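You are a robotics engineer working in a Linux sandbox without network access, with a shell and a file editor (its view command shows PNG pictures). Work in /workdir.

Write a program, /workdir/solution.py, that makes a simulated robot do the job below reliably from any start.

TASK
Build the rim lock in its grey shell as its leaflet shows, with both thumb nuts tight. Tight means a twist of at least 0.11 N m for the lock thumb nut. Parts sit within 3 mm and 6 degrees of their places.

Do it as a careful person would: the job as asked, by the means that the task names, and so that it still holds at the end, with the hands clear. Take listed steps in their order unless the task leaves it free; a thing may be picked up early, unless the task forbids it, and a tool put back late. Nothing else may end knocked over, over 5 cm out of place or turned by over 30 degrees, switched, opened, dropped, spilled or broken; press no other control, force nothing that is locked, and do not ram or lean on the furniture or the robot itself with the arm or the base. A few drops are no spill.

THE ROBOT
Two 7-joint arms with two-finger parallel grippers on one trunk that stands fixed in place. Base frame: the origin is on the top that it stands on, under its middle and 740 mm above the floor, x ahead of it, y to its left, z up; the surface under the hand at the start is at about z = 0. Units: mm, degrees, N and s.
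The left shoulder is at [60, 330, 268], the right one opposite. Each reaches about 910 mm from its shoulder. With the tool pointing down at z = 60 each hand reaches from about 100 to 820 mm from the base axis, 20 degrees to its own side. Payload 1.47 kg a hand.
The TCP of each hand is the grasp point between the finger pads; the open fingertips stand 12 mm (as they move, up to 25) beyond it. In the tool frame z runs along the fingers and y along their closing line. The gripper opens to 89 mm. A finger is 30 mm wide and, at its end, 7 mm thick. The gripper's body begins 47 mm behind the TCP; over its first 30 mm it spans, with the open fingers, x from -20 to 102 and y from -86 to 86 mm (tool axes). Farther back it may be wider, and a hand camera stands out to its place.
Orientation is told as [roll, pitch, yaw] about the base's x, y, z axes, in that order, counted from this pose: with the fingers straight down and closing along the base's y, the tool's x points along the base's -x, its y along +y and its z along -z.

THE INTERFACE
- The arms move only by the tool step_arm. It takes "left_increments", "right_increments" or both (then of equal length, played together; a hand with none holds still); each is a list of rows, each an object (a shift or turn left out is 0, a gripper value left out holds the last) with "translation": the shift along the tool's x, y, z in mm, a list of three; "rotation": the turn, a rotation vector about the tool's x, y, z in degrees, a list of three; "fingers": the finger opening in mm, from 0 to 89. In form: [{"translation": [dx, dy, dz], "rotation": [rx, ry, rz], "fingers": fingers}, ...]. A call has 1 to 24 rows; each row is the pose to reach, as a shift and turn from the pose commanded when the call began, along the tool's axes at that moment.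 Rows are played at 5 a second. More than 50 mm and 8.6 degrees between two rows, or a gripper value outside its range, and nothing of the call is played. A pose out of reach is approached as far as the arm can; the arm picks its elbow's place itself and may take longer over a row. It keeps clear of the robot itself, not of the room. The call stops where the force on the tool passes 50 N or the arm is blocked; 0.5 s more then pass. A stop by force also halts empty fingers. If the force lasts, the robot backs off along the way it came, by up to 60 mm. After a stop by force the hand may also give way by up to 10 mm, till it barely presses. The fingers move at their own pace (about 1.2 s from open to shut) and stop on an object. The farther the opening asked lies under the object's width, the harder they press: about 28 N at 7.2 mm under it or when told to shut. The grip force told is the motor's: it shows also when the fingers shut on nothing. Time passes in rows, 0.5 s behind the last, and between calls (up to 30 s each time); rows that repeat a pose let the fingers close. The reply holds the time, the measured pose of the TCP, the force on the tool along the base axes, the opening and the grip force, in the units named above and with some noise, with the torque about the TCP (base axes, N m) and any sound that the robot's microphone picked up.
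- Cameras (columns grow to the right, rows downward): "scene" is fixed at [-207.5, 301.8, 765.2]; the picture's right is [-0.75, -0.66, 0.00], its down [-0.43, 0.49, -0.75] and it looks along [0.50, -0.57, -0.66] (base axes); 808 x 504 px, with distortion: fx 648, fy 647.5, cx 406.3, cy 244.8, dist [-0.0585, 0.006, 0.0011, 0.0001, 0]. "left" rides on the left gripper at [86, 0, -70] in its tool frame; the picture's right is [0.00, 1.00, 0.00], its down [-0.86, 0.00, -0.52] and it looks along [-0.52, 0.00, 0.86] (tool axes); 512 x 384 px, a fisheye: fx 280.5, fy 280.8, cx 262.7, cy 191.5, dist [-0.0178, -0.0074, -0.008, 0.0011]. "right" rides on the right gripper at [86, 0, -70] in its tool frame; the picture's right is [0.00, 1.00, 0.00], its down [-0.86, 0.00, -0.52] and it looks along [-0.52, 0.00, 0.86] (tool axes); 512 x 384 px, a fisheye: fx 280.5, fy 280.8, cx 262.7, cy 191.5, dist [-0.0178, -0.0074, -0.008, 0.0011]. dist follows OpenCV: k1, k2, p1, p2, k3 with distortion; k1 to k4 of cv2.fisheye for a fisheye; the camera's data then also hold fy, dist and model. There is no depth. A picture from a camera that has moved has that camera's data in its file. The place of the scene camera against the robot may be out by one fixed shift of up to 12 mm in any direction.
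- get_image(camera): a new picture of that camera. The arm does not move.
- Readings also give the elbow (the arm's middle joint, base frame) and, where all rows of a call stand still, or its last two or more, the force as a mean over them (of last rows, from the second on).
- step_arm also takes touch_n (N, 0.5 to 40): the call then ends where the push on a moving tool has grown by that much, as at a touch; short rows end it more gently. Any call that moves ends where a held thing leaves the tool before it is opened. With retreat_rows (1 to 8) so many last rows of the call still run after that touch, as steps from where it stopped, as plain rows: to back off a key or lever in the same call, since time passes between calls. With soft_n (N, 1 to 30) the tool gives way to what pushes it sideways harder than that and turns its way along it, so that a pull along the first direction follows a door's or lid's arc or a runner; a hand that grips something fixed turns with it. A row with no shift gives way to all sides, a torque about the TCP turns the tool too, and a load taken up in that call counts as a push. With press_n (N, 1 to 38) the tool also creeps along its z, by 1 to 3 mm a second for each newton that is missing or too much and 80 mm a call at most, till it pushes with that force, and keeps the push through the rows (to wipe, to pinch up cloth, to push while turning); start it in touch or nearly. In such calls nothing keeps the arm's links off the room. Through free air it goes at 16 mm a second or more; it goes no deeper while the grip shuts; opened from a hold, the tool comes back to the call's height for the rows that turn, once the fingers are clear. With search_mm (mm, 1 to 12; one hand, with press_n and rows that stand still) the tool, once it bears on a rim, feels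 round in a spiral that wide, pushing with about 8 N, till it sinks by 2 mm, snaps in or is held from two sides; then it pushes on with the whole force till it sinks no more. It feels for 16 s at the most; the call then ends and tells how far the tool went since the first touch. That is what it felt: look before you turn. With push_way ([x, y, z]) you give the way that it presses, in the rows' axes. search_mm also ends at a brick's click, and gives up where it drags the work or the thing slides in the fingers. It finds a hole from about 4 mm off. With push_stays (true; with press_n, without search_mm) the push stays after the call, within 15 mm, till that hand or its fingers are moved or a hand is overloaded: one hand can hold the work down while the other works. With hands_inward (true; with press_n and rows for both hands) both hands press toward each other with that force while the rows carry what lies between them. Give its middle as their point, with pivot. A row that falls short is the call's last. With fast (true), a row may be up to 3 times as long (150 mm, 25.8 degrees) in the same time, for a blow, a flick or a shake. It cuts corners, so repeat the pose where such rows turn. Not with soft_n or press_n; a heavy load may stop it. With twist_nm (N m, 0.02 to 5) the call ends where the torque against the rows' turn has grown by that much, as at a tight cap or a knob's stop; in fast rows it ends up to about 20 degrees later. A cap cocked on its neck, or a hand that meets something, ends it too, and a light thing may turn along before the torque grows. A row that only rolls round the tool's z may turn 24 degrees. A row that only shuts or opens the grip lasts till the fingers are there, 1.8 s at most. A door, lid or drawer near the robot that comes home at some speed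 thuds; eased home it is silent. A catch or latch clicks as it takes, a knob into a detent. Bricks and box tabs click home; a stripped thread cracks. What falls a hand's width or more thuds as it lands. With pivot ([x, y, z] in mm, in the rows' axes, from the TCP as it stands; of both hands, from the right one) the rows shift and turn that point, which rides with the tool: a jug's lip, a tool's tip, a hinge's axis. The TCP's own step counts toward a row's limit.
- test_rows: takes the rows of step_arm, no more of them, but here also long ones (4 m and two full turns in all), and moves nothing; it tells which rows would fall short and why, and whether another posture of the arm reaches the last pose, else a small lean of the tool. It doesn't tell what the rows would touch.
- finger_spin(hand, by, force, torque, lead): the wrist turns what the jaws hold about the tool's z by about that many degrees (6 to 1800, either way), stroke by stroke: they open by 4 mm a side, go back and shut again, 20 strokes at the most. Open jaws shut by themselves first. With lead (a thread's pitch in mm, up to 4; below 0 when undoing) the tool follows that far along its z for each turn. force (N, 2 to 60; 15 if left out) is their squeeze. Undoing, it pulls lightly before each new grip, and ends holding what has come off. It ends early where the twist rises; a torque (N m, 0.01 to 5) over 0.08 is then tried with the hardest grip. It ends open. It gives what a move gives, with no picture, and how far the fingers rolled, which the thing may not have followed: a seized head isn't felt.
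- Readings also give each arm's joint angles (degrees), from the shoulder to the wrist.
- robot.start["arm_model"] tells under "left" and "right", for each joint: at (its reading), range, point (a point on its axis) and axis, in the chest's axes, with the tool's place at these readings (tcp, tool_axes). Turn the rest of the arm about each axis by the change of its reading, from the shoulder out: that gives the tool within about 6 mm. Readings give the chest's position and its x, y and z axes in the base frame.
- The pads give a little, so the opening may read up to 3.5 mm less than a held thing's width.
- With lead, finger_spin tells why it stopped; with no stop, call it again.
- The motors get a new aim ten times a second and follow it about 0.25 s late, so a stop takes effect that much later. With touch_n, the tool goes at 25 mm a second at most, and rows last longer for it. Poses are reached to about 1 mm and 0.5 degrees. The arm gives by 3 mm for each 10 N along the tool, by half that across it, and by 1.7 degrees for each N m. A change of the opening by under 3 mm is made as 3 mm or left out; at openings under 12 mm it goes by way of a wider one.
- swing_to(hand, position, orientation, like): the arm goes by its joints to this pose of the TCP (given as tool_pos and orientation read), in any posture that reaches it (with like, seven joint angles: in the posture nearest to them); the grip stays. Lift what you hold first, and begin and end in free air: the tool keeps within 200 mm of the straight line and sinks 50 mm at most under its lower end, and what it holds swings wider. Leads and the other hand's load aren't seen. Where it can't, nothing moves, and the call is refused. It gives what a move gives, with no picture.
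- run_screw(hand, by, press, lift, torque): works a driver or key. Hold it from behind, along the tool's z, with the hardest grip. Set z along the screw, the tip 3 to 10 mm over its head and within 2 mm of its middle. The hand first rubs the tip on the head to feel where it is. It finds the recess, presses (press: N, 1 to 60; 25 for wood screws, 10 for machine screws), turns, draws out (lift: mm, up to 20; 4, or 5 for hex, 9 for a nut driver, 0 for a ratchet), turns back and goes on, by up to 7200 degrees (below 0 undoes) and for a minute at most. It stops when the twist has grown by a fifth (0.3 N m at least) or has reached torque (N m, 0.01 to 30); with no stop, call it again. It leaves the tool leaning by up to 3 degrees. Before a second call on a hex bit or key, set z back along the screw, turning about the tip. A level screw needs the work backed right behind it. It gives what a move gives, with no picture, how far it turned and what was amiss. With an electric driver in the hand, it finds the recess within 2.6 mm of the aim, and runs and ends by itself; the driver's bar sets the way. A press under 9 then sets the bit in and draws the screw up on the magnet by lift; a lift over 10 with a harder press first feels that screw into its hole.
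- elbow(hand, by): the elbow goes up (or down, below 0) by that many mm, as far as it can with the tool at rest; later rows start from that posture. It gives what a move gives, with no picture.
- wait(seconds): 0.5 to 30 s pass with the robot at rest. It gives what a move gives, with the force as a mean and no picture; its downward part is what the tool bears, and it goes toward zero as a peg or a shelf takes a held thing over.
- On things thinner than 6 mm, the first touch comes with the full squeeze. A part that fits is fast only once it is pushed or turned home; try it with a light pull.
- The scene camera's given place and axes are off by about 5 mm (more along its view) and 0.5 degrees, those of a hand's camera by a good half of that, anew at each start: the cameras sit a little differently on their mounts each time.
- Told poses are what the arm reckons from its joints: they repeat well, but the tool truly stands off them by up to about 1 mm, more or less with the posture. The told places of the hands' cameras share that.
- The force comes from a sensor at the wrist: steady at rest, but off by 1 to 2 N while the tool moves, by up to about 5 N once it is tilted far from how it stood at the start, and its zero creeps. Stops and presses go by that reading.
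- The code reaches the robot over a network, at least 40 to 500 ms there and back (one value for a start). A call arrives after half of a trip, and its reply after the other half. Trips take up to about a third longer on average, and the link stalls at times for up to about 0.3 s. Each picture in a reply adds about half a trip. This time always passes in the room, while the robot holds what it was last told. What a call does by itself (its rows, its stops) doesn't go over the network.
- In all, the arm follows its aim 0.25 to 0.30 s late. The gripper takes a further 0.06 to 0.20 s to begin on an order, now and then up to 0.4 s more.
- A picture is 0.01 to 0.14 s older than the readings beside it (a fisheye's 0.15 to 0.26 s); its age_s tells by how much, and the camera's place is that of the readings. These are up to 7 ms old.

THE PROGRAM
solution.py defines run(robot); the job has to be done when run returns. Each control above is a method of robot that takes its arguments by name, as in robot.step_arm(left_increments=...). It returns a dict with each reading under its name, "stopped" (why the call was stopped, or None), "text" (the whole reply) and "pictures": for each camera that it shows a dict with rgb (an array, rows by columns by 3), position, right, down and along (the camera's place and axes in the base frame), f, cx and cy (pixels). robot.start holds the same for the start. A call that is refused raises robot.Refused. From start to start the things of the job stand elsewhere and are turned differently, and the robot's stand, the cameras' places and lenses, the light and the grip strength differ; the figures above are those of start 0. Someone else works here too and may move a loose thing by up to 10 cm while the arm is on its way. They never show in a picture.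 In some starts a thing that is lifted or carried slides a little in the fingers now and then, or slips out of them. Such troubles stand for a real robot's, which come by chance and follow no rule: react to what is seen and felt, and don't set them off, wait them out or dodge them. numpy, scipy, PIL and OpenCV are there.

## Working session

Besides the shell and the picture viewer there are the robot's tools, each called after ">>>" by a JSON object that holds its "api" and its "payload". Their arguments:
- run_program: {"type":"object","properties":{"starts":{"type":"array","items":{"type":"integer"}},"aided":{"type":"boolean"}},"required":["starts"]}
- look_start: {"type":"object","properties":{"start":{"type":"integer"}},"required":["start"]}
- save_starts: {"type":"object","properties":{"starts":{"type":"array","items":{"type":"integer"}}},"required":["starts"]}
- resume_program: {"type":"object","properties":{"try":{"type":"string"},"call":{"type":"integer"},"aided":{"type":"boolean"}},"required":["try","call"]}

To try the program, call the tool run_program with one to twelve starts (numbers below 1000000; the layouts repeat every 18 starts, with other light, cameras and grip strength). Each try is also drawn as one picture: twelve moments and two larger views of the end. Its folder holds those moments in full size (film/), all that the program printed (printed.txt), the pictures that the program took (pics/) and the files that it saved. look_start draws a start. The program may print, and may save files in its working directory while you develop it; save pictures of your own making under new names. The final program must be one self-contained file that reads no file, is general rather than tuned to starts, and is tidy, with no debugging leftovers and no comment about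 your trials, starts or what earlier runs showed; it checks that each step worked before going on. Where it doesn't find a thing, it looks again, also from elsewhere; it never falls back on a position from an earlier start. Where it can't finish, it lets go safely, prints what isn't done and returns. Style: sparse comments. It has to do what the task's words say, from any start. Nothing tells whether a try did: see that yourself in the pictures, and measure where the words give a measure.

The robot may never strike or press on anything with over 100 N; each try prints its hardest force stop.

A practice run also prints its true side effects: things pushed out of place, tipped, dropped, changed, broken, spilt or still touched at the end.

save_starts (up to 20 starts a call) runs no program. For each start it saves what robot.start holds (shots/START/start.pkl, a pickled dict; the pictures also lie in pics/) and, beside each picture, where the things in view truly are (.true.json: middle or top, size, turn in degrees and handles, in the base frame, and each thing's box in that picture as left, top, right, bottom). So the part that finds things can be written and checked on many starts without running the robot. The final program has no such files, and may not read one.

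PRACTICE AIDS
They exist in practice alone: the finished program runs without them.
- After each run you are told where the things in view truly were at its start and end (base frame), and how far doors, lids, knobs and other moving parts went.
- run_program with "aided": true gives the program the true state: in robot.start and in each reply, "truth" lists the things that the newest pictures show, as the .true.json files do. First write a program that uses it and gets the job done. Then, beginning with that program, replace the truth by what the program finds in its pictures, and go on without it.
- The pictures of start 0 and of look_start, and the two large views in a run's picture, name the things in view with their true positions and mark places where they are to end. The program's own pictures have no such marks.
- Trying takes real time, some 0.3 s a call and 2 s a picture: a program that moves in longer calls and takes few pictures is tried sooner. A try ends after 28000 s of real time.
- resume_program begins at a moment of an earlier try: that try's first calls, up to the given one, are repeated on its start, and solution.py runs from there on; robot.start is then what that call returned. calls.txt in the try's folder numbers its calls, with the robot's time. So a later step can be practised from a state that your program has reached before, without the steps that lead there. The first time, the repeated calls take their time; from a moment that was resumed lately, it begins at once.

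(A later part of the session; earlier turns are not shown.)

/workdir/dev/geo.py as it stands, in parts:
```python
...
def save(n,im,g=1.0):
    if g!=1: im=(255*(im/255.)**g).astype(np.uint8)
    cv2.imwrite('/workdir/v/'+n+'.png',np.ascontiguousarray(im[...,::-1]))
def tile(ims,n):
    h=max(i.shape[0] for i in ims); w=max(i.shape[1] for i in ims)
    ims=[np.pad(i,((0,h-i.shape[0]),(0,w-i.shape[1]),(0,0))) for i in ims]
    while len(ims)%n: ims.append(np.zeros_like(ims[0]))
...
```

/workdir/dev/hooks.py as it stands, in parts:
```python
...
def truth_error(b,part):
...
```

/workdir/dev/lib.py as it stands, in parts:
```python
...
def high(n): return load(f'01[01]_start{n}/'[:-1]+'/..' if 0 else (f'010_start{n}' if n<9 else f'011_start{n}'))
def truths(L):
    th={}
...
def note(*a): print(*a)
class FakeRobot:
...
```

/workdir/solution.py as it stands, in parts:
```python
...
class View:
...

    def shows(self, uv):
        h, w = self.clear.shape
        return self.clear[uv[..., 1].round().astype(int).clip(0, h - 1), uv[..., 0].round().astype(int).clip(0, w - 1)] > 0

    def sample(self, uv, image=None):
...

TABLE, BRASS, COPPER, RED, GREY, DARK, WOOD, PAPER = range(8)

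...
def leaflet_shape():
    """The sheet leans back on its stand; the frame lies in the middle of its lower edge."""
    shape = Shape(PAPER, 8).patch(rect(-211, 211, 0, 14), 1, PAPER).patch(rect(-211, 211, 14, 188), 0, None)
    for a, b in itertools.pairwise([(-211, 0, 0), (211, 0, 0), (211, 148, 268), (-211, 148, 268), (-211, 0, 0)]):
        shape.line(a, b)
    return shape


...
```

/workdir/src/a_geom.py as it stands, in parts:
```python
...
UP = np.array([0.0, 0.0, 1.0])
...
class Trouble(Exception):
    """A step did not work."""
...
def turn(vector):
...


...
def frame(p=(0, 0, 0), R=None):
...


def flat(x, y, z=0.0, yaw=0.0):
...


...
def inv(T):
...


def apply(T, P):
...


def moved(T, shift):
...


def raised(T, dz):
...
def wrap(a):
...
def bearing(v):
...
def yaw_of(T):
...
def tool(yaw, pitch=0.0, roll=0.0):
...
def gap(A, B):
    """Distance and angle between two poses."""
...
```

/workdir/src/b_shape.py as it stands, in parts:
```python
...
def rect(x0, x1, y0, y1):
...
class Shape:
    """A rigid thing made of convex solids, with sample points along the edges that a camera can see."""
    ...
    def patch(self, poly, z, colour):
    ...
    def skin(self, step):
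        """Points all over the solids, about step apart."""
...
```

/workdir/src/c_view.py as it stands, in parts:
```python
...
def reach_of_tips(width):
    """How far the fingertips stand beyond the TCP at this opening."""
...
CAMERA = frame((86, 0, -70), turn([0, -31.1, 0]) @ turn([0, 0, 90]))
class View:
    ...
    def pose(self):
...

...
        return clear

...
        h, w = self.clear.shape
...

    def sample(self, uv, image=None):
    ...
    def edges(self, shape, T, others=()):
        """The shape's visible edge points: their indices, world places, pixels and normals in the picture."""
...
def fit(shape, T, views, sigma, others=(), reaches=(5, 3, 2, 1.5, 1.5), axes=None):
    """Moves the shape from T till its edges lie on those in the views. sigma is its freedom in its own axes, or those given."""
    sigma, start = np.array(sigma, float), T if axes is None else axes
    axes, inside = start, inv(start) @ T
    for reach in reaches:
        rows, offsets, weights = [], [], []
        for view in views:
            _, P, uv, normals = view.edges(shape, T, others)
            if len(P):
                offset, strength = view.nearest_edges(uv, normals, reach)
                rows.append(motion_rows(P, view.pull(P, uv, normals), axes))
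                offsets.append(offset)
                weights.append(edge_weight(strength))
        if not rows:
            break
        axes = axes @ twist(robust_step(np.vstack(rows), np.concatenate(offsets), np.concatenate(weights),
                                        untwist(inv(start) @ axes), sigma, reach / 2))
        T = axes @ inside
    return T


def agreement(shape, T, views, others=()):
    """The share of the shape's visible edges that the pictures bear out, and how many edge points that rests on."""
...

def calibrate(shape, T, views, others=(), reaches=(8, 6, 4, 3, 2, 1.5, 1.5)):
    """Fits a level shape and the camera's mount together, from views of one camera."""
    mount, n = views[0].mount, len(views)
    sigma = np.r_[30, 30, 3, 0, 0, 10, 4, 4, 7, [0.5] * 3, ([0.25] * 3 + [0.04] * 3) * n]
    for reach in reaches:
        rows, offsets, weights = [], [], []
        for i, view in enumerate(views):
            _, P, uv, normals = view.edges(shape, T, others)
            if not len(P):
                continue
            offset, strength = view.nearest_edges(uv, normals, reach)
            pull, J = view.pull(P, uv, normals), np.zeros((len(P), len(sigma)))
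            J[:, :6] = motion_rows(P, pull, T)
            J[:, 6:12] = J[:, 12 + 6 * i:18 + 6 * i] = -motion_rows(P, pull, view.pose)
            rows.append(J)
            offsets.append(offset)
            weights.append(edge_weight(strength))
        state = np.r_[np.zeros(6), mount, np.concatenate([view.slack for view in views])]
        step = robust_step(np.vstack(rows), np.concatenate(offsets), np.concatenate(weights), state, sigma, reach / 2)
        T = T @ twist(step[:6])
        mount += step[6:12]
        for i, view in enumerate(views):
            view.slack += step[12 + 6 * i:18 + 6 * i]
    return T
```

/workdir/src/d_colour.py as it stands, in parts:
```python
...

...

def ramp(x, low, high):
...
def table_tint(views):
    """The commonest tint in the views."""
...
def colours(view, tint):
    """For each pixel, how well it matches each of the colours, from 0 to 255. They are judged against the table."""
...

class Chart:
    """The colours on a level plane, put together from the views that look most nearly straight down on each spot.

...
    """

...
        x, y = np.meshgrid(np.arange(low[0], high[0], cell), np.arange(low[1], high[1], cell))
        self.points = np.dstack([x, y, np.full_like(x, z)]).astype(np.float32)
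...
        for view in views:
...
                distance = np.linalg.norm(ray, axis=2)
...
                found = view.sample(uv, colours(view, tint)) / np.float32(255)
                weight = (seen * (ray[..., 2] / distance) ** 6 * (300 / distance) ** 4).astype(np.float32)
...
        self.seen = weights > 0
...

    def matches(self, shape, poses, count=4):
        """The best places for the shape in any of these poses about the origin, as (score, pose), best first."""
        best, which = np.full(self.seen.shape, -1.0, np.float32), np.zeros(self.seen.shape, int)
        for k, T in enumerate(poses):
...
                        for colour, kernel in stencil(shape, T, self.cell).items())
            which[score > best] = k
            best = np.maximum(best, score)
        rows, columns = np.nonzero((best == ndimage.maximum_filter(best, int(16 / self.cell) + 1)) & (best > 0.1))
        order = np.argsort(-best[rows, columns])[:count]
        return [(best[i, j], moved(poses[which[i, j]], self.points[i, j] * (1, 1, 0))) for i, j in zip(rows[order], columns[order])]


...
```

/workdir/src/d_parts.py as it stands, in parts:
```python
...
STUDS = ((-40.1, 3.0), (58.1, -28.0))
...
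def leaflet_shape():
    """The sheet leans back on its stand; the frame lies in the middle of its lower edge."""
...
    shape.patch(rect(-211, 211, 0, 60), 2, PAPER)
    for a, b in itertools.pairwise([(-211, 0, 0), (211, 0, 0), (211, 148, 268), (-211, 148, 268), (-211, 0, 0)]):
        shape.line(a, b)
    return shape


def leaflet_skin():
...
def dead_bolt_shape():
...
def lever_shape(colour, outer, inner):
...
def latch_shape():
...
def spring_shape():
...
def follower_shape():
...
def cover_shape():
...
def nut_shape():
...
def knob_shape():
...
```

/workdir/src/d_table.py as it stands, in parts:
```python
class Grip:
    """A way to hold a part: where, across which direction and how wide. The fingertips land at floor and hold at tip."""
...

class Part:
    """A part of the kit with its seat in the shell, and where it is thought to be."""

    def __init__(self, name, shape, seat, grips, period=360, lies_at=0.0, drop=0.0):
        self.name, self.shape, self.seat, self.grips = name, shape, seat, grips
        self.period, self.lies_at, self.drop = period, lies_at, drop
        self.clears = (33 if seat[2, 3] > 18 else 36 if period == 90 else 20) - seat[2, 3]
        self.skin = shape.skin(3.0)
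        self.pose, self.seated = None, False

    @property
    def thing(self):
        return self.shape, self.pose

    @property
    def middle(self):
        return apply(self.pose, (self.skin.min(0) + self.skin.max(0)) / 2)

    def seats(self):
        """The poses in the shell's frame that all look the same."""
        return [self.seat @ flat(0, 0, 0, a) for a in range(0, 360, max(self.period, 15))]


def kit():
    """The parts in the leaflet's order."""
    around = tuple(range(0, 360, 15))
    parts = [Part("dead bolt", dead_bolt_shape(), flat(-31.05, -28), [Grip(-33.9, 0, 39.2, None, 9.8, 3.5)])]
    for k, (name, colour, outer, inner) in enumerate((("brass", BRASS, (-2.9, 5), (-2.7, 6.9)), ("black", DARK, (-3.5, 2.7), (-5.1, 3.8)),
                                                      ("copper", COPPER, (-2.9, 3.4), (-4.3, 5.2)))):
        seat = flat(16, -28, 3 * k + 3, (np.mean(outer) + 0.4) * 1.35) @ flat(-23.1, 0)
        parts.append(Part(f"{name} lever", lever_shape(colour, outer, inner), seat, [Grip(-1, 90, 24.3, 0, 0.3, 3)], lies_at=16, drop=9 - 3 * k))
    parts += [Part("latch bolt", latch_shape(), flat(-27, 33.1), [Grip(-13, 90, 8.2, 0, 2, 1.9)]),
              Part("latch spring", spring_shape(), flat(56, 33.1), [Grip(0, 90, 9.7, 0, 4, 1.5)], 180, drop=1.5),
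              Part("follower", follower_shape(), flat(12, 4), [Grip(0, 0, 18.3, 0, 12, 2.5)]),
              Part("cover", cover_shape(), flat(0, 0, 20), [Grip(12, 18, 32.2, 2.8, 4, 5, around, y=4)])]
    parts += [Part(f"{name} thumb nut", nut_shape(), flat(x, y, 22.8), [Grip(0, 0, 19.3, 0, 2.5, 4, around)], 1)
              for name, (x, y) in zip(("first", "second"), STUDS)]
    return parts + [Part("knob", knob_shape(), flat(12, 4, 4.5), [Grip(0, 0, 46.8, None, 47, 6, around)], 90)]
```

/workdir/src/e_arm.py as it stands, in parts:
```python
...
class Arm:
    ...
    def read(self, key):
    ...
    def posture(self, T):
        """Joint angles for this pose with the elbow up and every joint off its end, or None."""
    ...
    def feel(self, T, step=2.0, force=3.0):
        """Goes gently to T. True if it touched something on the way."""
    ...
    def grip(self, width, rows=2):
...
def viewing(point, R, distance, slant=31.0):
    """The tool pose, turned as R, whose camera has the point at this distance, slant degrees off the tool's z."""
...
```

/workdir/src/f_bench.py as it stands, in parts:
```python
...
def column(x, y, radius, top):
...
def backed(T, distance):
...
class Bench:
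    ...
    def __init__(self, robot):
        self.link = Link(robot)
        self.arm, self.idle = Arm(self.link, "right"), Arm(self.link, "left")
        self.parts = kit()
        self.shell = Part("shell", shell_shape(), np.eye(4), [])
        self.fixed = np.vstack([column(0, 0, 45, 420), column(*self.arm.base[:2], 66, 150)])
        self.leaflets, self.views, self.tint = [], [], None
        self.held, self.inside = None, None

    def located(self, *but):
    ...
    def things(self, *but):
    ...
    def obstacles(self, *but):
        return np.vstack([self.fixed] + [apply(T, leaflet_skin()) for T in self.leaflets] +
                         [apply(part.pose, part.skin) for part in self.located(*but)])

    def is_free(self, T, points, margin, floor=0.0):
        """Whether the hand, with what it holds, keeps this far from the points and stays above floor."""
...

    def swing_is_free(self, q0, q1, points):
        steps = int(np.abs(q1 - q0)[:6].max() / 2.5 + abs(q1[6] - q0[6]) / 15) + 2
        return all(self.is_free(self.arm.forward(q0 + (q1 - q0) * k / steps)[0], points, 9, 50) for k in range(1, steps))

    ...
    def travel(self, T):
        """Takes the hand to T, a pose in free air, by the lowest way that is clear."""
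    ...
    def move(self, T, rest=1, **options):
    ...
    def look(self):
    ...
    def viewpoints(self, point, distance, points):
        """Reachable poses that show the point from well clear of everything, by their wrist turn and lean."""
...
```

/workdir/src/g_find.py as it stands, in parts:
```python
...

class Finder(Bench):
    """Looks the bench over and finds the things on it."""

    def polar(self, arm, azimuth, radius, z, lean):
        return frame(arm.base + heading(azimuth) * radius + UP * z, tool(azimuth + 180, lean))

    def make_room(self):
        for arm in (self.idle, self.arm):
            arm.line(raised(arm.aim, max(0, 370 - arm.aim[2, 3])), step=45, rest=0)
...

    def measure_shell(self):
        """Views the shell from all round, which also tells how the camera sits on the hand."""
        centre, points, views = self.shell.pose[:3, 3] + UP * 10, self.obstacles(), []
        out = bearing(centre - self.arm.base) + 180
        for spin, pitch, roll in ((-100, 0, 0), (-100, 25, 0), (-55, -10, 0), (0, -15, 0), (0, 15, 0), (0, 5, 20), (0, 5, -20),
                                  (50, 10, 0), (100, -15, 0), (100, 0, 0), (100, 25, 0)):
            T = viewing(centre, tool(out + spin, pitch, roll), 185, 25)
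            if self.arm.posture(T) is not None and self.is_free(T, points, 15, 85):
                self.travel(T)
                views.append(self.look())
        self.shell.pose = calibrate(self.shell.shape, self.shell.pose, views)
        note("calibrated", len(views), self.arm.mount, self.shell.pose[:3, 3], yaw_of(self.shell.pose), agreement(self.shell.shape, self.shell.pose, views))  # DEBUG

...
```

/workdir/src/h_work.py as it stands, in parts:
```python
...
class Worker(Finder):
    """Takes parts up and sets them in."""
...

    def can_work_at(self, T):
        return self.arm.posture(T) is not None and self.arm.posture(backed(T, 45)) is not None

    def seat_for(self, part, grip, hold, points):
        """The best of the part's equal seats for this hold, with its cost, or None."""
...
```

```bash
cd /workdir
python - <<'E'
p='/workdir/src/d_colour.py'; s=open(p).read()
s=s.replace("TABLE, BRASS, COPPER, RED, GREY, DARK, WOOD, PAPER = range(8)","TABLE, BRASS, COPPER, RED, GREY, DARK, WOOD, PAPER, BARE = range(9)")
a=s.index('class Chart:')
s=s[:a]+'''class Chart:
    """The colours on a level plane, put together from the views that look most nearly straight down on each spot.

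    BARE is high where any view shows the table. What the known clouds of points cover is left out.
    """

    def __init__(self, views, tint, low, high, z, cell, known=()):
        self.cell = cell
        x, y = np.meshgrid(np.arange(low[0], high[0], cell), np.arange(low[1], high[1], cell))
        self.points = np.dstack([x, y, np.full_like(x, z)]).astype(np.float32)
        total, weights, bare = np.zeros((*x.shape, 8), np.float32), np.zeros(x.shape, np.float32), np.zeros(x.shape, np.float32)
        for view in views:
            reach = 2 * (view.eye[2] - z)
            box = np.ix_(np.abs(y[:, 0] - view.eye[1]) < reach, np.abs(x[0] - view.eye[0]) < reach)
            points = self.points[box]
            if points.size:
                uv, ray = view.pixels(points), view.eye - points
                distance = np.linalg.norm(ray, axis=2)
                seen = view.shows(uv, view.without(known)) & (ray[..., 2] > 0.45 * distance)
                found = view.sample(uv, colours(view, tint)) / np.float32(255)
                weight = (seen * (ray[..., 2] / distance) ** 6 * (300 / distance) ** 4).astype(np.float32)
                total[box] += found * weight[..., None]
                weights[box] += weight
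                bare[box] = np.maximum(bare[box], cv2.blur(found[..., TABLE] * seen, (2, 2)))
        self.seen = weights > 0
        self.layers = [*np.moveaxis(total / np.maximum(weights, 1e-12)[..., None], 2, 0).copy(), bare]

    def matches(self, shape, poses, count=4):
        """The best places for the shape in any of these poses about the origin, as (score, pose), best first."""
        best, which = np.full(self.seen.shape, -1.0, np.float32), np.zeros(self.seen.shape, int)
        for k, T in enumerate(poses):
            score = sum(cv2.filter2D(self.layers[colour], -1, kernel, borderType=cv2.BORDER_CONSTANT)
                        for colour, kernel in stencil(shape, T, self.cell).items())
            which[score > best] = k
            best = np.maximum(best, score)
        rows, columns = np.nonzero((best == ndimage.maximum_filter(best, int(16 / self.cell) + 1)) & (best > 0.1))
        order = np.argsort(-best[rows, columns])[:count]
        return [(best[i, j], moved(poses[which[i, j]], self.points[i, j] * (1, 1, 0))) for i, j in zip(rows[order], columns[order])]


def paint(size, outlines):
    """A map of colour + 1 from (pixels, colour) pairs, the later over the earlier; 0 is nothing and 10 any colour."""
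    labels = np.zeros(size, np.uint8)
    for pixels, colour in outlines:
        cv2.fillConvexPoly(labels, cv2.convexHull((pixels * 16).round().astype(np.int32)), 10 if colour is None else colour + 1, shift=4)
    return labels


def rewards(labels, near, far):
    """Weights for each colour that reward a painted map's look and punish its main colour from near to far around it."""
    away = cv2.distanceTransform((labels == 0).astype(np.uint8), cv2.DIST_L2, 3)
    areas = {colour: np.sum(labels == colour + 1) for colour in range(9) if np.any(labels == colour + 1)}
    total = sum(area ** 0.5 for area in areas.values())
    weights = {colour: (labels == colour + 1) / np.float32(area ** 0.5 * total) for colour, area in areas.items()}
    if areas:
        halo = (away > near) & (away < far)
        weights[max(areas, key=areas.get)] -= halo * np.float32(0.8 / max(halo.sum(), 1))
    return weights


def stencil(shape, T, cell, fine=3):
    """The rewards for the shape as seen from above, about the origin."""
    patches = sorted(((apply(T, P), colour) for P, colour in shape.patches), key=lambda patch: patch[0][:, 2].max())
    half = int(max(np.abs(P[:, :2]).max() for P, _ in patches) / cell + 9 / cell) + 1
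    size = 2 * half + 1
    labels = paint((size * fine, size * fine), [((P[:, :2] / cell + half + 0.5) * fine - 0.5, colour) for P, colour in patches])
    return {colour: cv2.resize(weight.astype(np.float32), (size, size), interpolation=cv2.INTER_AREA) * fine ** 2
            for colour, weight in rewards(labels, 2.5 * fine / cell, 8 * fine / cell).items()}


def likeness(shape, T, view, tint, known=()):
    """How well the view's colours fit the shape at T, and on how many pixels that rests."""
    eye = apply(inv(T), view.eye)
    patches = sorted(shape.patches, key=lambda patch: np.sign(eye[2]) * patch[0][:, 2].max())
    labels = paint(view.clear.shape, [(view.pixels(apply(T, P)), colour) for P, colour in patches])
    x, y, w, h = cv2.boundingRect(labels)
    box = np.s_[max(y - 16, 0):y + h + 16, max(x - 16, 0):x + w + 16]
    labels, clear = labels[box], view.without(known)[box]
    labels[clear == 0] = np.where(labels[clear == 0] > 0, 10, 0)
    scale = view.focal[0] / np.linalg.norm(eye)
    found = colours(view, tint)[box] * clear[..., None]
    score = sum(np.sum(found[..., colour] * weight) for colour, weight in rewards(labels, 1 + 1.5 * scale, 2 + 5 * scale).items())
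    return score / 255, np.sum((labels > 0) & (labels < 10))


'''
open(p,'w').write(s)
p='/workdir/src/c_view.py'; s=open(p).read()
s=s.replace('''    def shows(self, uv):
        h, w = self.clear.shape
        return self.clear[uv[..., 1].round().astype(int).clip(0, h - 1), uv[..., 0].round().astype(int).clip(0, w - 1)] > 0
''','''    def without(self, clouds):
        """The clear pixels that none of the clouds of points covers."""
        clear = self.clear.copy()
        for points in clouds:
            points = points[(points - self.eye) @ self.pose[:3, 2] > 10]
            if len(points) > 2:
                hull = cv2.convexHull(self.pixels(points).round().astype(np.int32))
                cv2.polylines(cv2.fillConvexPoly(clear, hull, 0), [hull], True, 0, 3)
        return clear

    def shows(self, uv, clear=None):
        h, w = self.clear.shape
        clear = self.clear if clear is None else clear
        return clear[uv[..., 1].round().astype(int).clip(0, h - 1), uv[..., 0].round().astype(int).clip(0, w - 1)] > 0
''')
open(p,'w').write(s)
p='/workdir/src/d_parts.py'; s=open(p).read()
s=s.replace("shape = Shape(PAPER, 8).patch(rect(-211, 211, 0, 14), 1, PAPER).patch(rect(-211, 211, 14, 188), 0, None)",
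"shape = Shape(PAPER, 8).patch(rect(-231, 231, -20, 60), 0, BARE).patch(rect(-213, 213, -2, 188), 1, None)\n    shape.patch(rect(-211, 211, 0, 25), 2, PAPER).patch(rect(-211, 211, 0, 100), 2, PAPER)")
s=s.replace(".patch(rect(-211, 211, 0, 25), 2, PAPER).patch(rect(-211, 211, 0, 100), 2, PAPER)",".patch(rect(-211, 211, 0, 60), 2, PAPER)")
open(p,'w').write(s)
E
cd dev; cat > t3.py <<'E'
from lib import *
for n in map(int,sys.argv[1:]):
    L,m=high(n); V=[l['view'] for l in L]; tint=table_tint(V); t0=time.time()
    C=Chart(V,tint,(-200,-900),(900,640),2,4); S=leaflet_shape(); out=[]
    for sc,T in C.matches(S,[flat(0,0,0,a) for a in range(0,360,3)],6):
        F=fit(S,T,V,(8,8,0,0,0,3),reaches=(7,5,3,2)); out.append((agreement(S,F,V)[0],sc,apply(F,[0,94,0])[:2],yaw_of(F)))
    t=[t for k,t in truths(L) if k=='leaflet'][0]
    print(n,t['centre'][:2],t['yaw'],' | '.join(f'{a:.2f} {s:.2f} {c.round()} {y:.0f}' for a,s,c,y in out[:3]),round(time.time()-t0,1))
E
python t3.py 0 1 5 6 7 9 14 17
```

```text
0 [616.0, -192.0] -90.0 0.14 0.65 [ 28. 395.] -29 | 0.19 0.64 [ -6. 344.] 130 | 0.07 0.53 [  16. -315.] 118 1.7
1 [609.0, -335.0] -86.0 0.20 0.65 [-11. 335.] 131 | 0.11 0.64 [ 26. 388.] -25 | 0.68 0.54 [ 606. -334.] -86 1.7
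5 [363.0, 320.0] 2.0 0.11 0.59 [  47. -366.] -169 | 0.09 0.56 [ -12. -325.] 149 | 0.18 0.56 [  34. -294.] -1 1.7
6 [602.0, -324.0] -85.0 0.15 0.64 [ 21. 388.] -30 | 0.20 0.63 [-23. 357.] 131 | 0.17 0.62 [ -5. 404.] -30 1.7
7 [565.0, -342.0] -89.0 0.13 0.58 [-16. 414.] -27 | 0.25 0.57 [ -5. 335.] 131 | 0.08 0.56 [ 131. -324.] -26 1.7
9 [596.0, -356.0] -92.0 0.10 0.61 [  8. 401.] -21 | 0.21 0.58 [-34. 367.] 129 | 0.14 0.57 [ -3. 339.] 134 1.7
14 [576.0, -431.0] -92.0 0.09 0.54 [ 168. -337.] -23 | 0.07 0.53 [  21. -342.] 125 | 0.18 0.52 [ 769. -560.] -99 1.7
17 [612.0, -255.0] -89.0 0.12 0.64 [ -2. 330.] 132 | 0.11 0.56 [ 47. 377.] -36 | 0.07 0.54 [ 158. -362.] -35 1.7
```

```bash
cd /workdir; python - <<'E'
p='/workdir/src/d_colour.py'; s=open(p).read()
s=s.replace('''    return {colour: cv2.resize(weight.astype(np.float32), (size, size), interpolation=cv2.INTER_AREA) * fine ** 2
            for colour, weight in rewards(labels, 2.5 * fine / cell, 8 * fine / cell).items()}
''','''    weights, body = rewards(labels, 2.5 * fine / cell, 8 * fine / cell), (labels > 0) & (labels != BARE + 1)
    weights[BARE] = weights.get(BARE, 0) - body * 0.7 / body.sum()
    return {colour: cv2.resize(weight.astype(np.float32), (size, size), interpolation=cv2.INTER_AREA) * fine ** 2
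            for colour, weight in weights.items()}
''')
open(p,'w').write(s)
p='/workdir/src/f_bench.py'; s=open(p).read()
s=s.replace("self.fixed = np.vstack([column(0, 0, 45, 420), column(*self.arm.base[:2], 66, 150)])","self.posts = [np.vstack([column(0, 0, 58, 25), column(0, 0, 45, 420)])] + [column(*arm.base[:2], 66, 300) for arm in (self.arm, self.idle)]")
s=s.replace("return np.vstack([self.fixed] + [","return np.vstack([points[points[:, 2] < top] for points, top in zip(self.posts, (420, 150, 300))] + [")
open(p,'w').write(s)
E
cd dev; sed -i 's/C=Chart(V,tint,(-200,-900),(900,640),2,4)/C=Chart(V,tint,(-200,-900),(900,640),2,4,Bench(FakeRobot(n)).posts)/' t3.py; python t3.py $(seq 0 17)
```

```text
0 [616.0, -192.0] -90.0 0.29 0.40 [ 837. -403.] -90 | 0.30 0.39 [ 838. -498.] -89 | 0.17 0.39 [ 861. -294.] -101 2.2
1 [609.0, -335.0] -86.0 0.68 0.45 [ 606. -334.] -86 | 0.31 0.39 [ 823. -389.] -86 | 0.34 0.39 [ 825. -408.] -86 2.2
2 [626.0, -241.0] -90.0 0.53 0.42 [ 622. -242.] -90 | 0.27 0.39 [ 828. -493.] -89 | 0.29 0.37 [ 827. -435.] -89 2.2
3 [619.0, -250.0] -90.0 0.45 0.40 [ 621. -248.] -89 | 0.34 0.38 [ 838. -509.] -90 | 0.36 0.37 [ 838. -535.] -90 2.3
4 [613.0, -294.0] -90.0 0.57 0.43 [ 610. -294.] -90 | 0.32 0.38 [ 837. -502.] -91 | 0.33 0.36 [ 840. -569.] -90 2.3
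5 [363.0, 320.0] 2.0 0.66 0.41 [366. 314.] 2 | 0.50 0.39 [410. 316.] 2 | 0.52 0.38 [323. 312.] 2 2.3
6 [602.0, -324.0] -85.0 0.54 0.43 [ 600. -326.] -85 | 0.53 0.41 [731. 312.] 0 | 0.20 0.39 [ 813. -302.] -87 2.2
7 [565.0, -342.0] -89.0 0.42 0.45 [ 564. -341.] -89 | 0.43 0.42 [686. 313.] -1 | 0.10 0.36 [643. 327.] -49 2.3
8 [610.0, -232.0] -85.0 0.61 0.45 [ 607. -233.] -85 | 0.29 0.39 [ 833. -130.] -90 | 0.24 0.39 [ 834. -170.] -89 2.4
9 [596.0, -356.0] -92.0 0.64 0.45 [ 593. -355.] -92 | 0.17 0.43 [ 803. -414.] -93 | 0.27 0.42 [ 798. -452.] -92 2.3
10 [619.0, -252.0] -91.0 0.39 0.43 [ 841. -513.] -90 | 0.52 0.43 [ 624. -248.] -90 | 0.38 0.40 [ 841. -458.] -90 2.3
11 [604.0, -202.0] -85.0 0.29 0.43 [ 834. -107.] -90 | 0.28 0.43 [834. -96.] -90 | 0.77 0.42 [ 603. -202.] -85 2.3
12 [619.0, -250.0] -90.0 0.48 0.41 [ 621. -248.] -89 | 0.40 0.39 [ 838. -512.] -90 | 0.39 0.37 [ 838. -465.] -90 2.3
13 [614.0, -339.0] -91.0 0.60 0.42 [ 610. -341.] -90 | 0.31 0.40 [ 833. -559.] -92 | 0.31 0.40 [ 836. -460.] -92 2.2
14 [576.0, -431.0] -92.0 0.63 0.41 [735. 314.] 0 | 0.11 0.35 [270. 538.] -39 | 0.56 0.35 [ 573. -430.] -92 2.2
15 [619.0, -350.0] -90.0 0.23 0.39 [ 843. -563.] -92 | 0.14 0.39 [ 867. -524.] -108 | 0.14 0.38 [ 855. -569.] -111 2.4
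16 [608.0, -236.0] -86.0 0.63 0.44 [ 604. -234.] -86 | 0.27 0.43 [ 823. -177.] -87 | 0.30 0.42 [ 825. -224.] -87 2.4
17 [612.0, -255.0] -89.0 0.62 0.42 [ 608. -256.] -89 | 0.30 0.37 [ 832. -268.] -91 | 0.34 0.37 [ 829. -548.] -89 2.2
```

```bash
cd /workdir/dev; python - <<'E'
p='t3.py'; s=open(p).read()
s=s.replace("S=leaflet_shape(); out=[]","S=leaflet_shape(); out=[]; C.layers[PAPER]=ramp(cv2.blur(C.layers[PAPER],(11,11)),0.03,0.2)*ramp(C.layers[BARE],0.8,0.4)")
s=s.replace("F=fit(S,T,V,(8,8,0,0,0,3),reaches=(7,5,3,2))","F=fit(S,T,V,(8,8,0,0,0,3),reaches=(9,7,5,3,2))")
open(p,'w').write(s)
E
python t3.py $(seq 0 17)
```

```text
0 [616.0, -192.0] -90.0 0.57 0.70 [ 618. -193.] -90 | 0.26 0.64 [ 837. -410.] -90 | 0.31 0.62 [ 838. -513.] -89 2.2
1 [609.0, -335.0] -86.0 0.68 0.76 [ 606. -334.] -86 | 0.42 0.60 [829. -50.] -90 | 0.49 0.59 [829.   6.] -90 2.3
2 [626.0, -241.0] -90.0 0.53 0.75 [ 622. -242.] -90 | 0.28 0.58 [ 829. -511.] -90 | 0.33 0.56 [829.  21.] -88 2.5
3 [619.0, -250.0] -90.0 0.43 0.78 [ 622. -247.] -89 | 0.36 0.64 [ 839. -513.] -91 | 0.34 0.64 [ 840. -524.] -89 2.5
4 [613.0, -294.0] -90.0 0.58 0.76 [ 610. -294.] -90 | 0.34 0.67 [837.  -0.] -90 | 0.33 0.64 [ 840. -571.] -89 2.5
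5 [363.0, 320.0] 2.0 0.66 0.58 [366. 314.] 2 | 0.52 0.48 [323. 312.] 2 | 0.26 0.43 [420. 407.] -31 2.4
6 [602.0, -324.0] -85.0 0.50 0.76 [ 601. -326.] -84 | 0.35 0.63 [ 829. -586.] -90 | 0.20 0.60 [ 603. -326.] 94 2.5
7 [565.0, -342.0] -89.0 0.41 0.78 [ 565. -341.] -89 | 0.23 0.68 [ 567. -340.] 89 | 0.40 0.54 [ 785. -447.] -89 2.5
8 [610.0, -232.0] -85.0 0.61 0.77 [ 607. -233.] -85 | 0.25 0.60 [ 608. -234.] 93 | 0.39 0.59 [ 829. -487.] -90 2.5
9 [596.0, -356.0] -92.0 0.64 0.77 [ 593. -355.] -92 | 0.42 0.67 [830.  -8.] -90 | 0.15 0.64 [ 594. -348.] 89 2.4
10 [619.0, -252.0] -91.0 0.52 0.76 [ 624. -248.] -90 | 0.40 0.66 [ 841. -527.] -90 | 0.33 0.58 [841.   5.] -90 2.3
11 [604.0, -202.0] -85.0 0.77 0.75 [ 603. -202.] -85 | 0.48 0.64 [ 834. -417.] -90 | 0.53 0.61 [ 834. -494.] -90 2.3
12 [619.0, -250.0] -90.0 0.48 0.76 [ 621. -248.] -89 | 0.40 0.64 [ 838. -517.] -90 | 0.42 0.64 [ 837. -541.] -90 2.3
13 [614.0, -339.0] -91.0 0.60 0.72 [ 610. -341.] -90 | 0.29 0.63 [ 833. -583.] -91 | 0.39 0.60 [835. -61.] -89 2.3
14 [576.0, -431.0] -92.0 0.56 0.73 [ 573. -429.] -92 | 0.22 0.65 [ 574. -438.] 86 | 0.34 0.64 [ 830. -454.] -90 2.6
15 [619.0, -350.0] -90.0 0.43 0.74 [ 624. -351.] -89 | 0.34 0.61 [ 841. -618.] -89 | 0.32 0.58 [841. -76.] -90 2.6
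16 [608.0, -236.0] -86.0 0.63 0.76 [ 604. -234.] -86 | 0.41 0.64 [ 833. -489.] -90 | 0.27 0.61 [ 607. -233.] 94 2.5
17 [612.0, -255.0] -89.0 0.62 0.75 [ 608. -256.] -89 | 0.35 0.67 [ 829. -545.] -89 | 0.36 0.62 [833.  -6.] -90 2.3
```

```bash
cd /workdir; python - <<'E'
p='/workdir/src/g_find.py'; s=open(p).read()
a=s.index('    def measure_shell')
s=s[:a]+'''    def find_shell(self):
        shape = self.shell.shape
        found = Chart(self.views, self.tint, *BENCH, 20, 4, self.posts).matches(shape, [flat(0, 0, 22, a) for a in range(0, 360, 6)], 1)
        if not found or found[0][0] < 0.55:
            return False
        poses = [fit(shape, found[0][1] @ flat(0, 0, 0, a), self.views, (9, 9, 0, 0, 0, 5), reaches=(7, 5, 3, 2)) for a in (0, 180)]
        self.shell.pose = max(poses, key=lambda T: self.merit(shape, T, self.views, (), ()))
        return True

    def paper_chart(self, known):
        chart = Chart(self.views, self.tint, (-200, -900), (900, 640), 2, 4, known)
        chart.layers[PAPER] = ramp(cv2.blur(chart.layers[PAPER], (11, 11)), 0.03, 0.2) * ramp(chart.layers[BARE], 0.8, 0.4)
        return chart

    def find_leaflets(self):
        """The nearest leaflet is fitted with its slope; any other big sheet counts as a block of its height."""
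        shape, known = leaflet_shape(), self.posts + [self.shell.cloud]
        self.tall = []
        for score, T in self.paper_chart(known).matches(shape, [flat(0, 0, 0, a) for a in range(0, 360, 3)], 1):
            if score > 0.5:
                self.tall.append(apply(fit(shape, T, self.views, (8, 8, 0, 0, 0, 3), reaches=(9, 7, 5, 3, 2)), leaflet_skin()))
        chart = self.paper_chart(known + self.tall)
        rest = chart.points[::3, ::3][ndimage.binary_opening(chart.layers[PAPER] > 0.6, np.ones((13, 13)))[::3, ::3]]
        self.blocks = np.vstack([rest + UP * z for z in range(10, 275, 22)])

    def measure_shell(self):
        """Views the shell from all round and feels its floor, which also tells how the camera sits on the hand."""
        arm, shell = self.arm, self.shell
        centre, points, views = shell.pose[:3, 3] + UP * 10, self.obstacles(), []
        out = bearing(centre - arm.base) + 180
        for spin, pitch, roll in ((-100, 0, 0), (-100, 25, 0), (-55, -10, 0), (0, -15, 0), (0, 15, 0), (0, 5, 20), (0, 5, -20),
                                  (50, 10, 0), (100, -15, 0), (100, 25, 0), (100, 0, 0)):
            T = viewing(centre, tool(out + spin, pitch, roll), 185, 25)
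            if arm.posture(T) is not None and self.is_free(T, points, 15, 85):
                self.travel(T)
                views.append(self.look())
        shell.pose = calibrate(shell.shape, shell.pose, views, 3)
        T = min((shell.pose @ frame((50, 0, reach_of_tips(0)), tool(a)) for a in range(0, 360, 90)), key=lambda T: gap(arm.aim, T)[1] +
                500 * (not self.can_work_at(T)))
        arm.grip(0, 1)
        self.travel(raised(T, 60))
        if arm.feel(raised(T, 7), 4) or arm.feel(raised(T, -6)):
            miss = arm.pose[2, 3] - T[2, 3]
            note("floor", miss, arm.mount)  # DEBUG
            if abs(miss) < 3:
                shell.pose = calibrate(shell.shape, raised(shell.pose, miss), views, 0, (3, 2, 1.5, 1.5))
        self.move(raised(T, 60), fingers=89)
        note("calibrated", len(views), arm.mount, shell.pose[:3, 3], yaw_of(shell.pose), agreement(shell.shape, shell.pose, views))  # DEBUG

    def merit(self, shape, T, views, others, known):
        """How well colours and edges in the views bear out the shape at T, from 0 to 2."""
        scores, weights = np.array([likeness(shape, T, view, self.tint, known) for view in views]).T
        return scores @ weights / (weights.sum() + 20) + agreement(shape, T, views, others)[0]

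    def refine(self, part, T, views, reaches=(6, 4, 3, 2, 1.5, 1.5)):
        tilt = part.tilts
        return fit(part.shape, T, views, (4, 4, 0.3 + tilt, tilt, tilt, 8 * (part.period > 1)), self.things(part), reaches, axes=frame(T[:3, 3]))

    def search(self, part, views, low, high, cell, known):
        """The likeliest places of the part in this area, as (merit, pose), best first."""
        found, others = [], self.things(part)
        for rest in part.rests:
            chart = Chart(views, self.tint, low, high, rest[2, 3] + part.face, cell * (1 + (part.length > 140)), known)
            step = min(30, int(700 / part.length))
            for _, T in chart.matches(part.shape, [flat(0, 0, 0, a) @ rest for a in range(0, part.period, step)], 4):
                point = T[:3, 3] + UP * part.face
                near = [view for view in views if view.shows(view.pixels(point))]
                near = sorted(near, key=lambda view: np.linalg.norm(view.eye - point))[:4]
                if near:
                    poses = [self.refine(part, frame(T[:3, 3], turn(UP * a) @ T[:3, :3]), near) for a in part.doubts]
                    found.append(max(((self.merit(part.shape, P, near, others, known), P) for P in poses), key=lambda pair: pair[0]))
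        return sorted(found, key=lambda pair: -pair[0])

    def clouds(self, *but):
        return self.posts + self.tall + [part.cloud for part in self.located(*but)]

    def spot_parts(self):
        """Rough places for all parts, the plainest first."""
        for part in sorted(self.parts, key=lambda part: -part.length * (1 + 2 * (part.period == 90))):
            if not part.seated:
                found = self.search(part, self.views, *BENCH, 2, self.clouds(part))
                part.pose = found[0][1] if found and found[0][0] > 0.7 else None
                note("spot", part.name, [(m, *T[:2, 3]) for m, T in found[:2]], truth_error(self, part) if part.pose is not None else "")  # DEBUG

    def inspect(self, point):
        """Views a point closely from two sides."""
        options = list(self.viewpoints(point, 170, self.obstacles()))
        if not options:
            raise Trouble("there is no place from which to see it")
        first = min(options, key=lambda o: abs(o[0] - 70) + 3 * abs(o[1]))
        second = min(options, key=lambda o: abs(o[0] + 70) + 3 * abs(o[1]) + 500 * (o is first))
        views = []
        for _, _, T in sorted((first, second), key=lambda o: gap(self.arm.aim, o[2])[1]):
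            self.travel(T)
            views.append(self.look())
        return views


'''
s=s.replace("class Finder(Bench):","BENCH = (-60, -860), (800, 300)\n\n\nclass Finder(Bench):")
open(p,'w').write(s)
p='/workdir/src/c_view.py'; s=open(p).read()
s=s.replace("def calibrate(shape, T, views, others=(), reaches=","def calibrate(shape, T, views, height, reaches=").replace("sigma = np.r_[30, 30, 3, 0,","sigma = np.r_[30, 30, height, 0,")
s=s.replace("""            _, P, uv, normals = view.edges(shape, T, others)
            if not len(P):""","""            _, P, uv, normals = view.edges(shape, T)
            if not len(P):""").replace('"""Fits a level shape and the camera\'s mount together, from views of one camera."""','"""Fits a level shape and the camera\'s mount together. height is the doubt about the shape\'s z."""')
open(p,'w').write(s)
p='/workdir/src/f_bench.py'; s=open(p).read()
s=s.replace("self.leaflets, self.views, self.tint = [], [], None","self.tall, self.blocks, self.views, self.tint = [], np.zeros((0, 3)), [], None")
s=s.replace("[apply(T, leaflet_skin()) for T in self.leaflets] +\n                         [apply(part.pose, part.skin) for part in self.located(*but)])","self.tall +\n                         [self.blocks] + [apply(part.pose, part.skin) for part in self.located(*but)])")
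s=s.replace('''    def swing_is_free''','''    def can_work_at(self, T):
        return self.arm.posture(T) is not None and self.arm.posture(backed(T, 45)) is not None

    def swing_is_free''')
open(p,'w').write(s)
p='/workdir/src/h_work.py'; s=open(p).read()
s=s.replace('''    def can_work_at(self, T):
        return self.arm.posture(T) is not None and self.arm.posture(backed(T, 45)) is not None

''','')
open(p,'w').write(s)
p='/workdir/src/d_table.py'; s=open(p).read()
a=s.index('class Part:'); 
s=s[:a]+'''class Part:
    """A part of the kit, and where it is thought to be.

    face is the height that shows most from above, period the turn after which it looks the same, drop how far above
    its seat the hand has to let it go, and tilts how far from level it may lie.
    """

    def __init__(self, name, shape, face, seat=np.eye(4), grips=(), period=360, heights=(0,), drop=0.0, tilts=0.0, doubts=(0, 180)):
        self.name, self.shape, self.face, self.seat, self.grips = name, shape, face, seat, grips
        self.period, self.drop, self.tilts, self.doubts = period, drop, tilts, doubts
        self.rests = [flat(0, 0, z) for z in heights]
        self.skin = shape.skin(3.0)
        self.centre, self.length = (self.skin.min(0) + self.skin.max(0)) / 2, np.ptp(self.skin[:, :2], axis=0).max()
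        self.clears = (33 if seat[2, 3] > 18 else 36 if period == 90 else 20) - seat[2, 3]
        self.pose, self.seated = None, False

    @property
    def thing(self):
        return self.shape, self.pose

    @property
    def middle(self):
        return apply(self.pose, self.centre)

    @property
    def cloud(self):
        return apply(self.pose, np.vstack([self.shape.vertices, self.skin[::25]]))

    def seats(self):
        """The poses in the shell's frame that all look the same."""
        return [self.seat @ flat(0, 0, 0, a) for a in range(0, 360, max(self.period, 15))]


def kit():
    """The parts in the leaflet's order."""
    around = tuple(range(0, 360, 15))
    parts = [Part("dead bolt", dead_bolt_shape(), 10, flat(-31.05, -28), [Grip(-33.9, 0, 39.2, None, 9.8, 3.5)])]
    for k, (name, colour, outer, inner) in enumerate((("brass", BRASS, (-2.9, 5), (-2.7, 6.9)), ("black", DARK, (-3.5, 2.7), (-5.1, 3.8)),
                                                      ("copper", COPPER, (-2.9, 3.4), (-4.3, 5.2)))):
        seat = flat(16, -28, 3 * k + 3, (np.mean(outer) + 0.4) * 1.35) @ flat(-23.1, 0)
        parts.append(Part(f"{name} lever", lever_shape(colour, outer, inner), 3, seat, [Grip(-1, 90, 24.3, 0, 0.3, 3)], heights=(16, 0), drop=9 - 3 * k))
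    parts += [Part("latch bolt", latch_shape(), 11, flat(-27, 33.1), [Grip(-13, 90, 8.2, 0, 2, 1.9)]),
              Part("latch spring", spring_shape(), 8, flat(56, 33.1), [Grip(0, 90, 9.7, 0, 4, 1.5)], 180, drop=1.5, doubts=(0,)),
              Part("follower", follower_shape(), 18, flat(12, 4), [Grip(0, 0, 18.3, 0, 12, 2.5)], doubts=(0, 90, 180, 270)),
              Part("cover", cover_shape(), 3, flat(0, 0, 20), [Grip(12, 18, 32.2, 2.8, 4, 5, around, y=4)], heights=(8,), tilts=6)]
    parts += [Part(f"{name} thumb nut", nut_shape(), 12, flat(x, y, 22.8), [Grip(0, 0, 19.3, 0, 2.5, 4, around)], 1, doubts=(0,))
              for name, (x, y) in zip(("first", "second"), STUDS)]
    return parts + [Part("knob", knob_shape(), 64, flat(12, 4, 4.5), [Grip(0, 0, 46.8, None, 47, 6, around)], 90, doubts=(0, 30, 60))]


'''
open(p,'w').write(s)
E
sed -i 's/Part("shell", shell_shape(), np.eye(4), \[\])/Part("shell", shell_shape(), 0)/' src/f_bench.py
cd dev; cat > t4.py <<'E'
from lib import *
import lib
NAME=lambda p:{'latch bolt':'latch','latch spring':'spring','first thumb nut':'nut','second thumb nut':'nut'}.get(p.name,p.name)
lib.note=lambda *a:None; lib.truth_error=lambda *a:''
for n in map(int,sys.argv[1:]):
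    L,m=high(n); b=Worker(FakeRobot(n)); b.views=[l['view'] for l in L]; b.tint=table_tint(b.views); th=truths(L); t0=time.time()
    b.find_shell(); b.shell.pose=calibrate(b.shell.shape,b.shell.pose,b.views,0); b.find_leaflets()
    os=b.search; out=[]
    def search(part,*a):
        f=os(part,*a); c=[t for k,t in th if k==NAME(part)]
        ok=[any(np.linalg.norm(apply(T,part.centre)[:2]-t['centre'][:2])<9 for t in c) for _,T in f]
        g=[x for x,o in zip(f,ok) if o]; bad=[x for x,o in zip(f,ok) if not o]; s=f"{NAME(part)[:4]} "+(f"{g[0][0]:.2f}" if g else "MISS")+f"|{bad[0][0] if bad else 0:.2f}"
        if g and part.period>1:
            e=wrap((yaw_of(g[0][1])-c[0]['yaw'])*360/part.period)*part.period/360
            if abs(e)>8: s+=f"y{e:.0f}"
        if bad and not ok[0]: s+=f"!!{bad[0][1][:2,3].round()}"
        out.append(s); return f
    b.search=search; b.spot_parts()
    print(n,round(yaw_of(b.shell.pose)),len(b.blocks)//13,' '.join(out),round(time.time()-t0),flush=True)
E
(python t4.py 0 1 2 3 4 5 6 7 8 > /tmp/a.txt 2>&1 & python t4.py 9 10 11 12 13 14 15 16 17 > /tmp/b.txt 2>&1; wait); cat /tmp/a.txt /tmp/b.txt
```

```text
0 -90 0 cove 1.62|0.00 knob 1.60|0.61y10 latc 1.55|0.67 dead 1.58|0.82 bras 1.66|1.03 blac 1.49|0.63 copp 1.53|0.00 spri 1.31|1.34!![ 270. -197.] foll 1.31|0.45 nut 1.38|0.94 nut 1.35|0.94 32
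1 -90 25 cove 1.68|0.00 knob 1.62|0.61 latc 1.51|0.65 dead 1.59|0.78 bras 1.66|1.01 blac 1.58|0.95 copp 1.57|0.76 spri 1.34|0.34 foll 1.26|0.75 nut 1.40|1.00 nut 1.36|1.00 32
2 -90 45 cove 1.67|0.00 knob 1.69|0.61 latc 1.52|0.67 dead 1.64|0.75 bras 1.64|1.05 blac 1.57|0.92 copp 1.57|0.00 spri 1.32|0.45 foll 1.31|0.72 nut 1.39|0.98 nut 1.36|0.98 34
3 -90 0 cove 1.67|0.00 knob 1.73|0.60 latc 1.53|0.60 dead 1.63|0.78 bras 1.70|1.09 blac 1.59|0.72 copp 1.62|0.00 spri 1.35|0.37 foll MISS|0.45!![ 761. -606.] nut 1.45|0.94 nut 1.44|0.94 34
4 -90 0 cove 1.54|0.00 knob 1.52|0.57y-15 latc 1.35|0.64 dead 1.44|0.80 bras 1.54|0.97 blac 1.38|0.71 copp 1.41|0.00 spri 1.22|0.70 foll MISS|0.47!![ 762. -587.] nut 1.30|0.86 nut 1.30|0.86 32
5 0 0 cove 1.63|0.00 knob 1.63|0.90 latc 1.40|0.86 dead 1.58|0.75 bras 1.42|0.61 blac 1.49|0.96 copp 1.62|0.00 spri 1.18|0.00 foll 0.94|0.46 nut 1.44|0.37 nut 1.33|0.43 31
6 -90 178 cove 1.68|1.03 knob 1.67|0.66y38 latc 1.54|0.77 dead 1.58|0.87 bras 1.51|1.05 blac 1.52|0.59 copp 1.57|0.00 spri 1.33|0.57 foll MISS|0.77!![759.  -9.] nut 1.44|0.57 nut 1.43|0.57 29
7 -90 271 cove 1.62|0.98 knob 1.57|0.64 latc 1.46|0.70 dead 1.57|0.80 bras 1.53|1.03 blac 1.44|0.72 copp 1.53|0.39 spri 1.04|0.16 foll MISS|0.65!![184. 281.] nut 1.41|0.57 nut 1.40|0.57 33
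8 -90 25 cove 1.68|0.00 knob 1.65|0.60 latc 1.42|0.66 dead 1.62|0.76 bras 1.69|1.04 blac 1.54|0.80 copp 1.64|0.00 spri 1.36|0.35 foll MISS|0.79!![732. 221.] nut 1.44|0.96 nut 1.44|0.96 26
9 -90 413 cove 1.58|0.62 knob 1.56|0.60y-15 latc 1.48|0.72 dead 1.49|0.87 bras 1.53|0.96 blac 1.25|0.77 copp 1.45|0.00 spri 1.22|0.46 foll MISS|0.81!![223. 194.] nut 1.30|0.64 nut 1.23|0.64 33
10 -90 0 cove 1.59|0.00 knob 1.68|0.60y-12 latc 1.45|0.64 dead 1.57|0.73 bras 1.64|1.02 blac 1.54|0.81 copp 1.56|0.00 spri 1.41|0.00 foll 1.31|0.43 nut 1.38|0.82 nut 1.35|0.82 31
11 -90 0 cove 1.65|0.00 knob 1.75|0.64y-20 latc 1.48|0.66 dead 1.62|0.78 bras 1.69|1.06 blac 1.59|0.80 copp 1.64|0.00 spri 1.31|0.00 foll 1.21|0.80 nut 1.46|1.06 nut 1.43|1.06 34
12 -90 0 cove 1.65|0.00 knob 1.70|0.64 latc 1.61|0.70 dead 1.64|0.78 bras 1.65|1.04 blac 1.62|0.67 copp 1.61|0.00 spri MISS|0.00 foll 1.35|0.57 nut 1.47|0.79 nut 1.44|0.79 34
13 -90 202 cove 1.69|0.98 knob 1.56|0.60y-37 latc 1.42|0.74 dead 1.47|0.86 bras 1.46|0.94 blac 1.47|0.69 copp 1.44|0.00 spri 1.29|0.57 foll MISS|1.02!![759.  -6.] nut 1.29|0.67 nut 1.17|0.67 33
14 -90 161 cove 1.71|1.01 knob 1.65|0.64y8 latc 1.26|0.75 dead 1.53|0.85 bras 1.43|1.01 blac 1.51|0.92 copp 1.49|0.36 spri 1.25|0.61 foll MISS|0.70!![228. 286.] nut 1.43|0.72 nut MISS|0.72!![621. 272.] 31
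15 -90 86 cove 1.61|1.16 knob 1.59|0.56 latc 1.38|0.71 dead MISS|0.92!![454. 235.] bras 1.54|1.17 blac 1.28|0.83 copp 1.48|0.00 spri 1.13|0.45 foll MISS|0.77!![226. 294.] nut 1.34|0.86 nut 1.30|0.86 31
16 -90 16 cove 1.69|0.00 knob 1.62|0.60y-10 latc 1.35|0.64 dead 1.59|0.78 bras 1.66|1.07 blac 1.56|0.83 copp 1.60|0.00 spri 1.40|0.37 foll MISS|0.78!![728. 229.] nut 1.44|0.96 nut 1.33|0.96 32
17 -90 16 cove 1.65|0.00 knob 1.55|0.61 latc 1.45|0.65 dead 1.50|0.85 bras 1.61|0.98 blac 1.56|0.77 copp 1.55|0.00 spri 1.18|0.41 foll MISS|0.76!![722. 235.] nut 1.32|1.02 nut 1.30|1.02 26
```

```bash
cd /workdir/dev; cat > t5.py <<'E'
from lib import *
rows=[]
name=sys.argv[1]
for n in map(int,sys.argv[2:]):
    L,m=high(n); V=[l['view'] for l in L]; tint=table_tint(V); t=[t for k,t in truths(L) if k==name][0]; c=np.array(t['centre'])
    near=sorted([v for v in V if v.shows(v.pixels(c))],key=lambda v:np.linalg.norm(v.eye-c))[:3]; ims=[]
    h=int(max(t['size'])*0.5+8)
    for v in near:
        u,w=v.pixels(c).astype(int); box=np.s_[max(w-h,0):w+h,max(u-h,0):u+h]; C=colours(v,tint)[box]
        ims+=[cv2.resize(x,(110,110),interpolation=cv2.INTER_NEAREST) for x in (v.rgb[box],np.dstack([C[...,GREY if name=='follower' else BRASS],C[...,TABLE],C[...,DARK]]))]
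    rows+=ims+[np.zeros_like(ims[0])]*(6-len(ims))
save('a',tile(rows,12))
E
python t5.py follower 0 3 4 6 7 8 9 13 15 17
```

```text
(no output)
```

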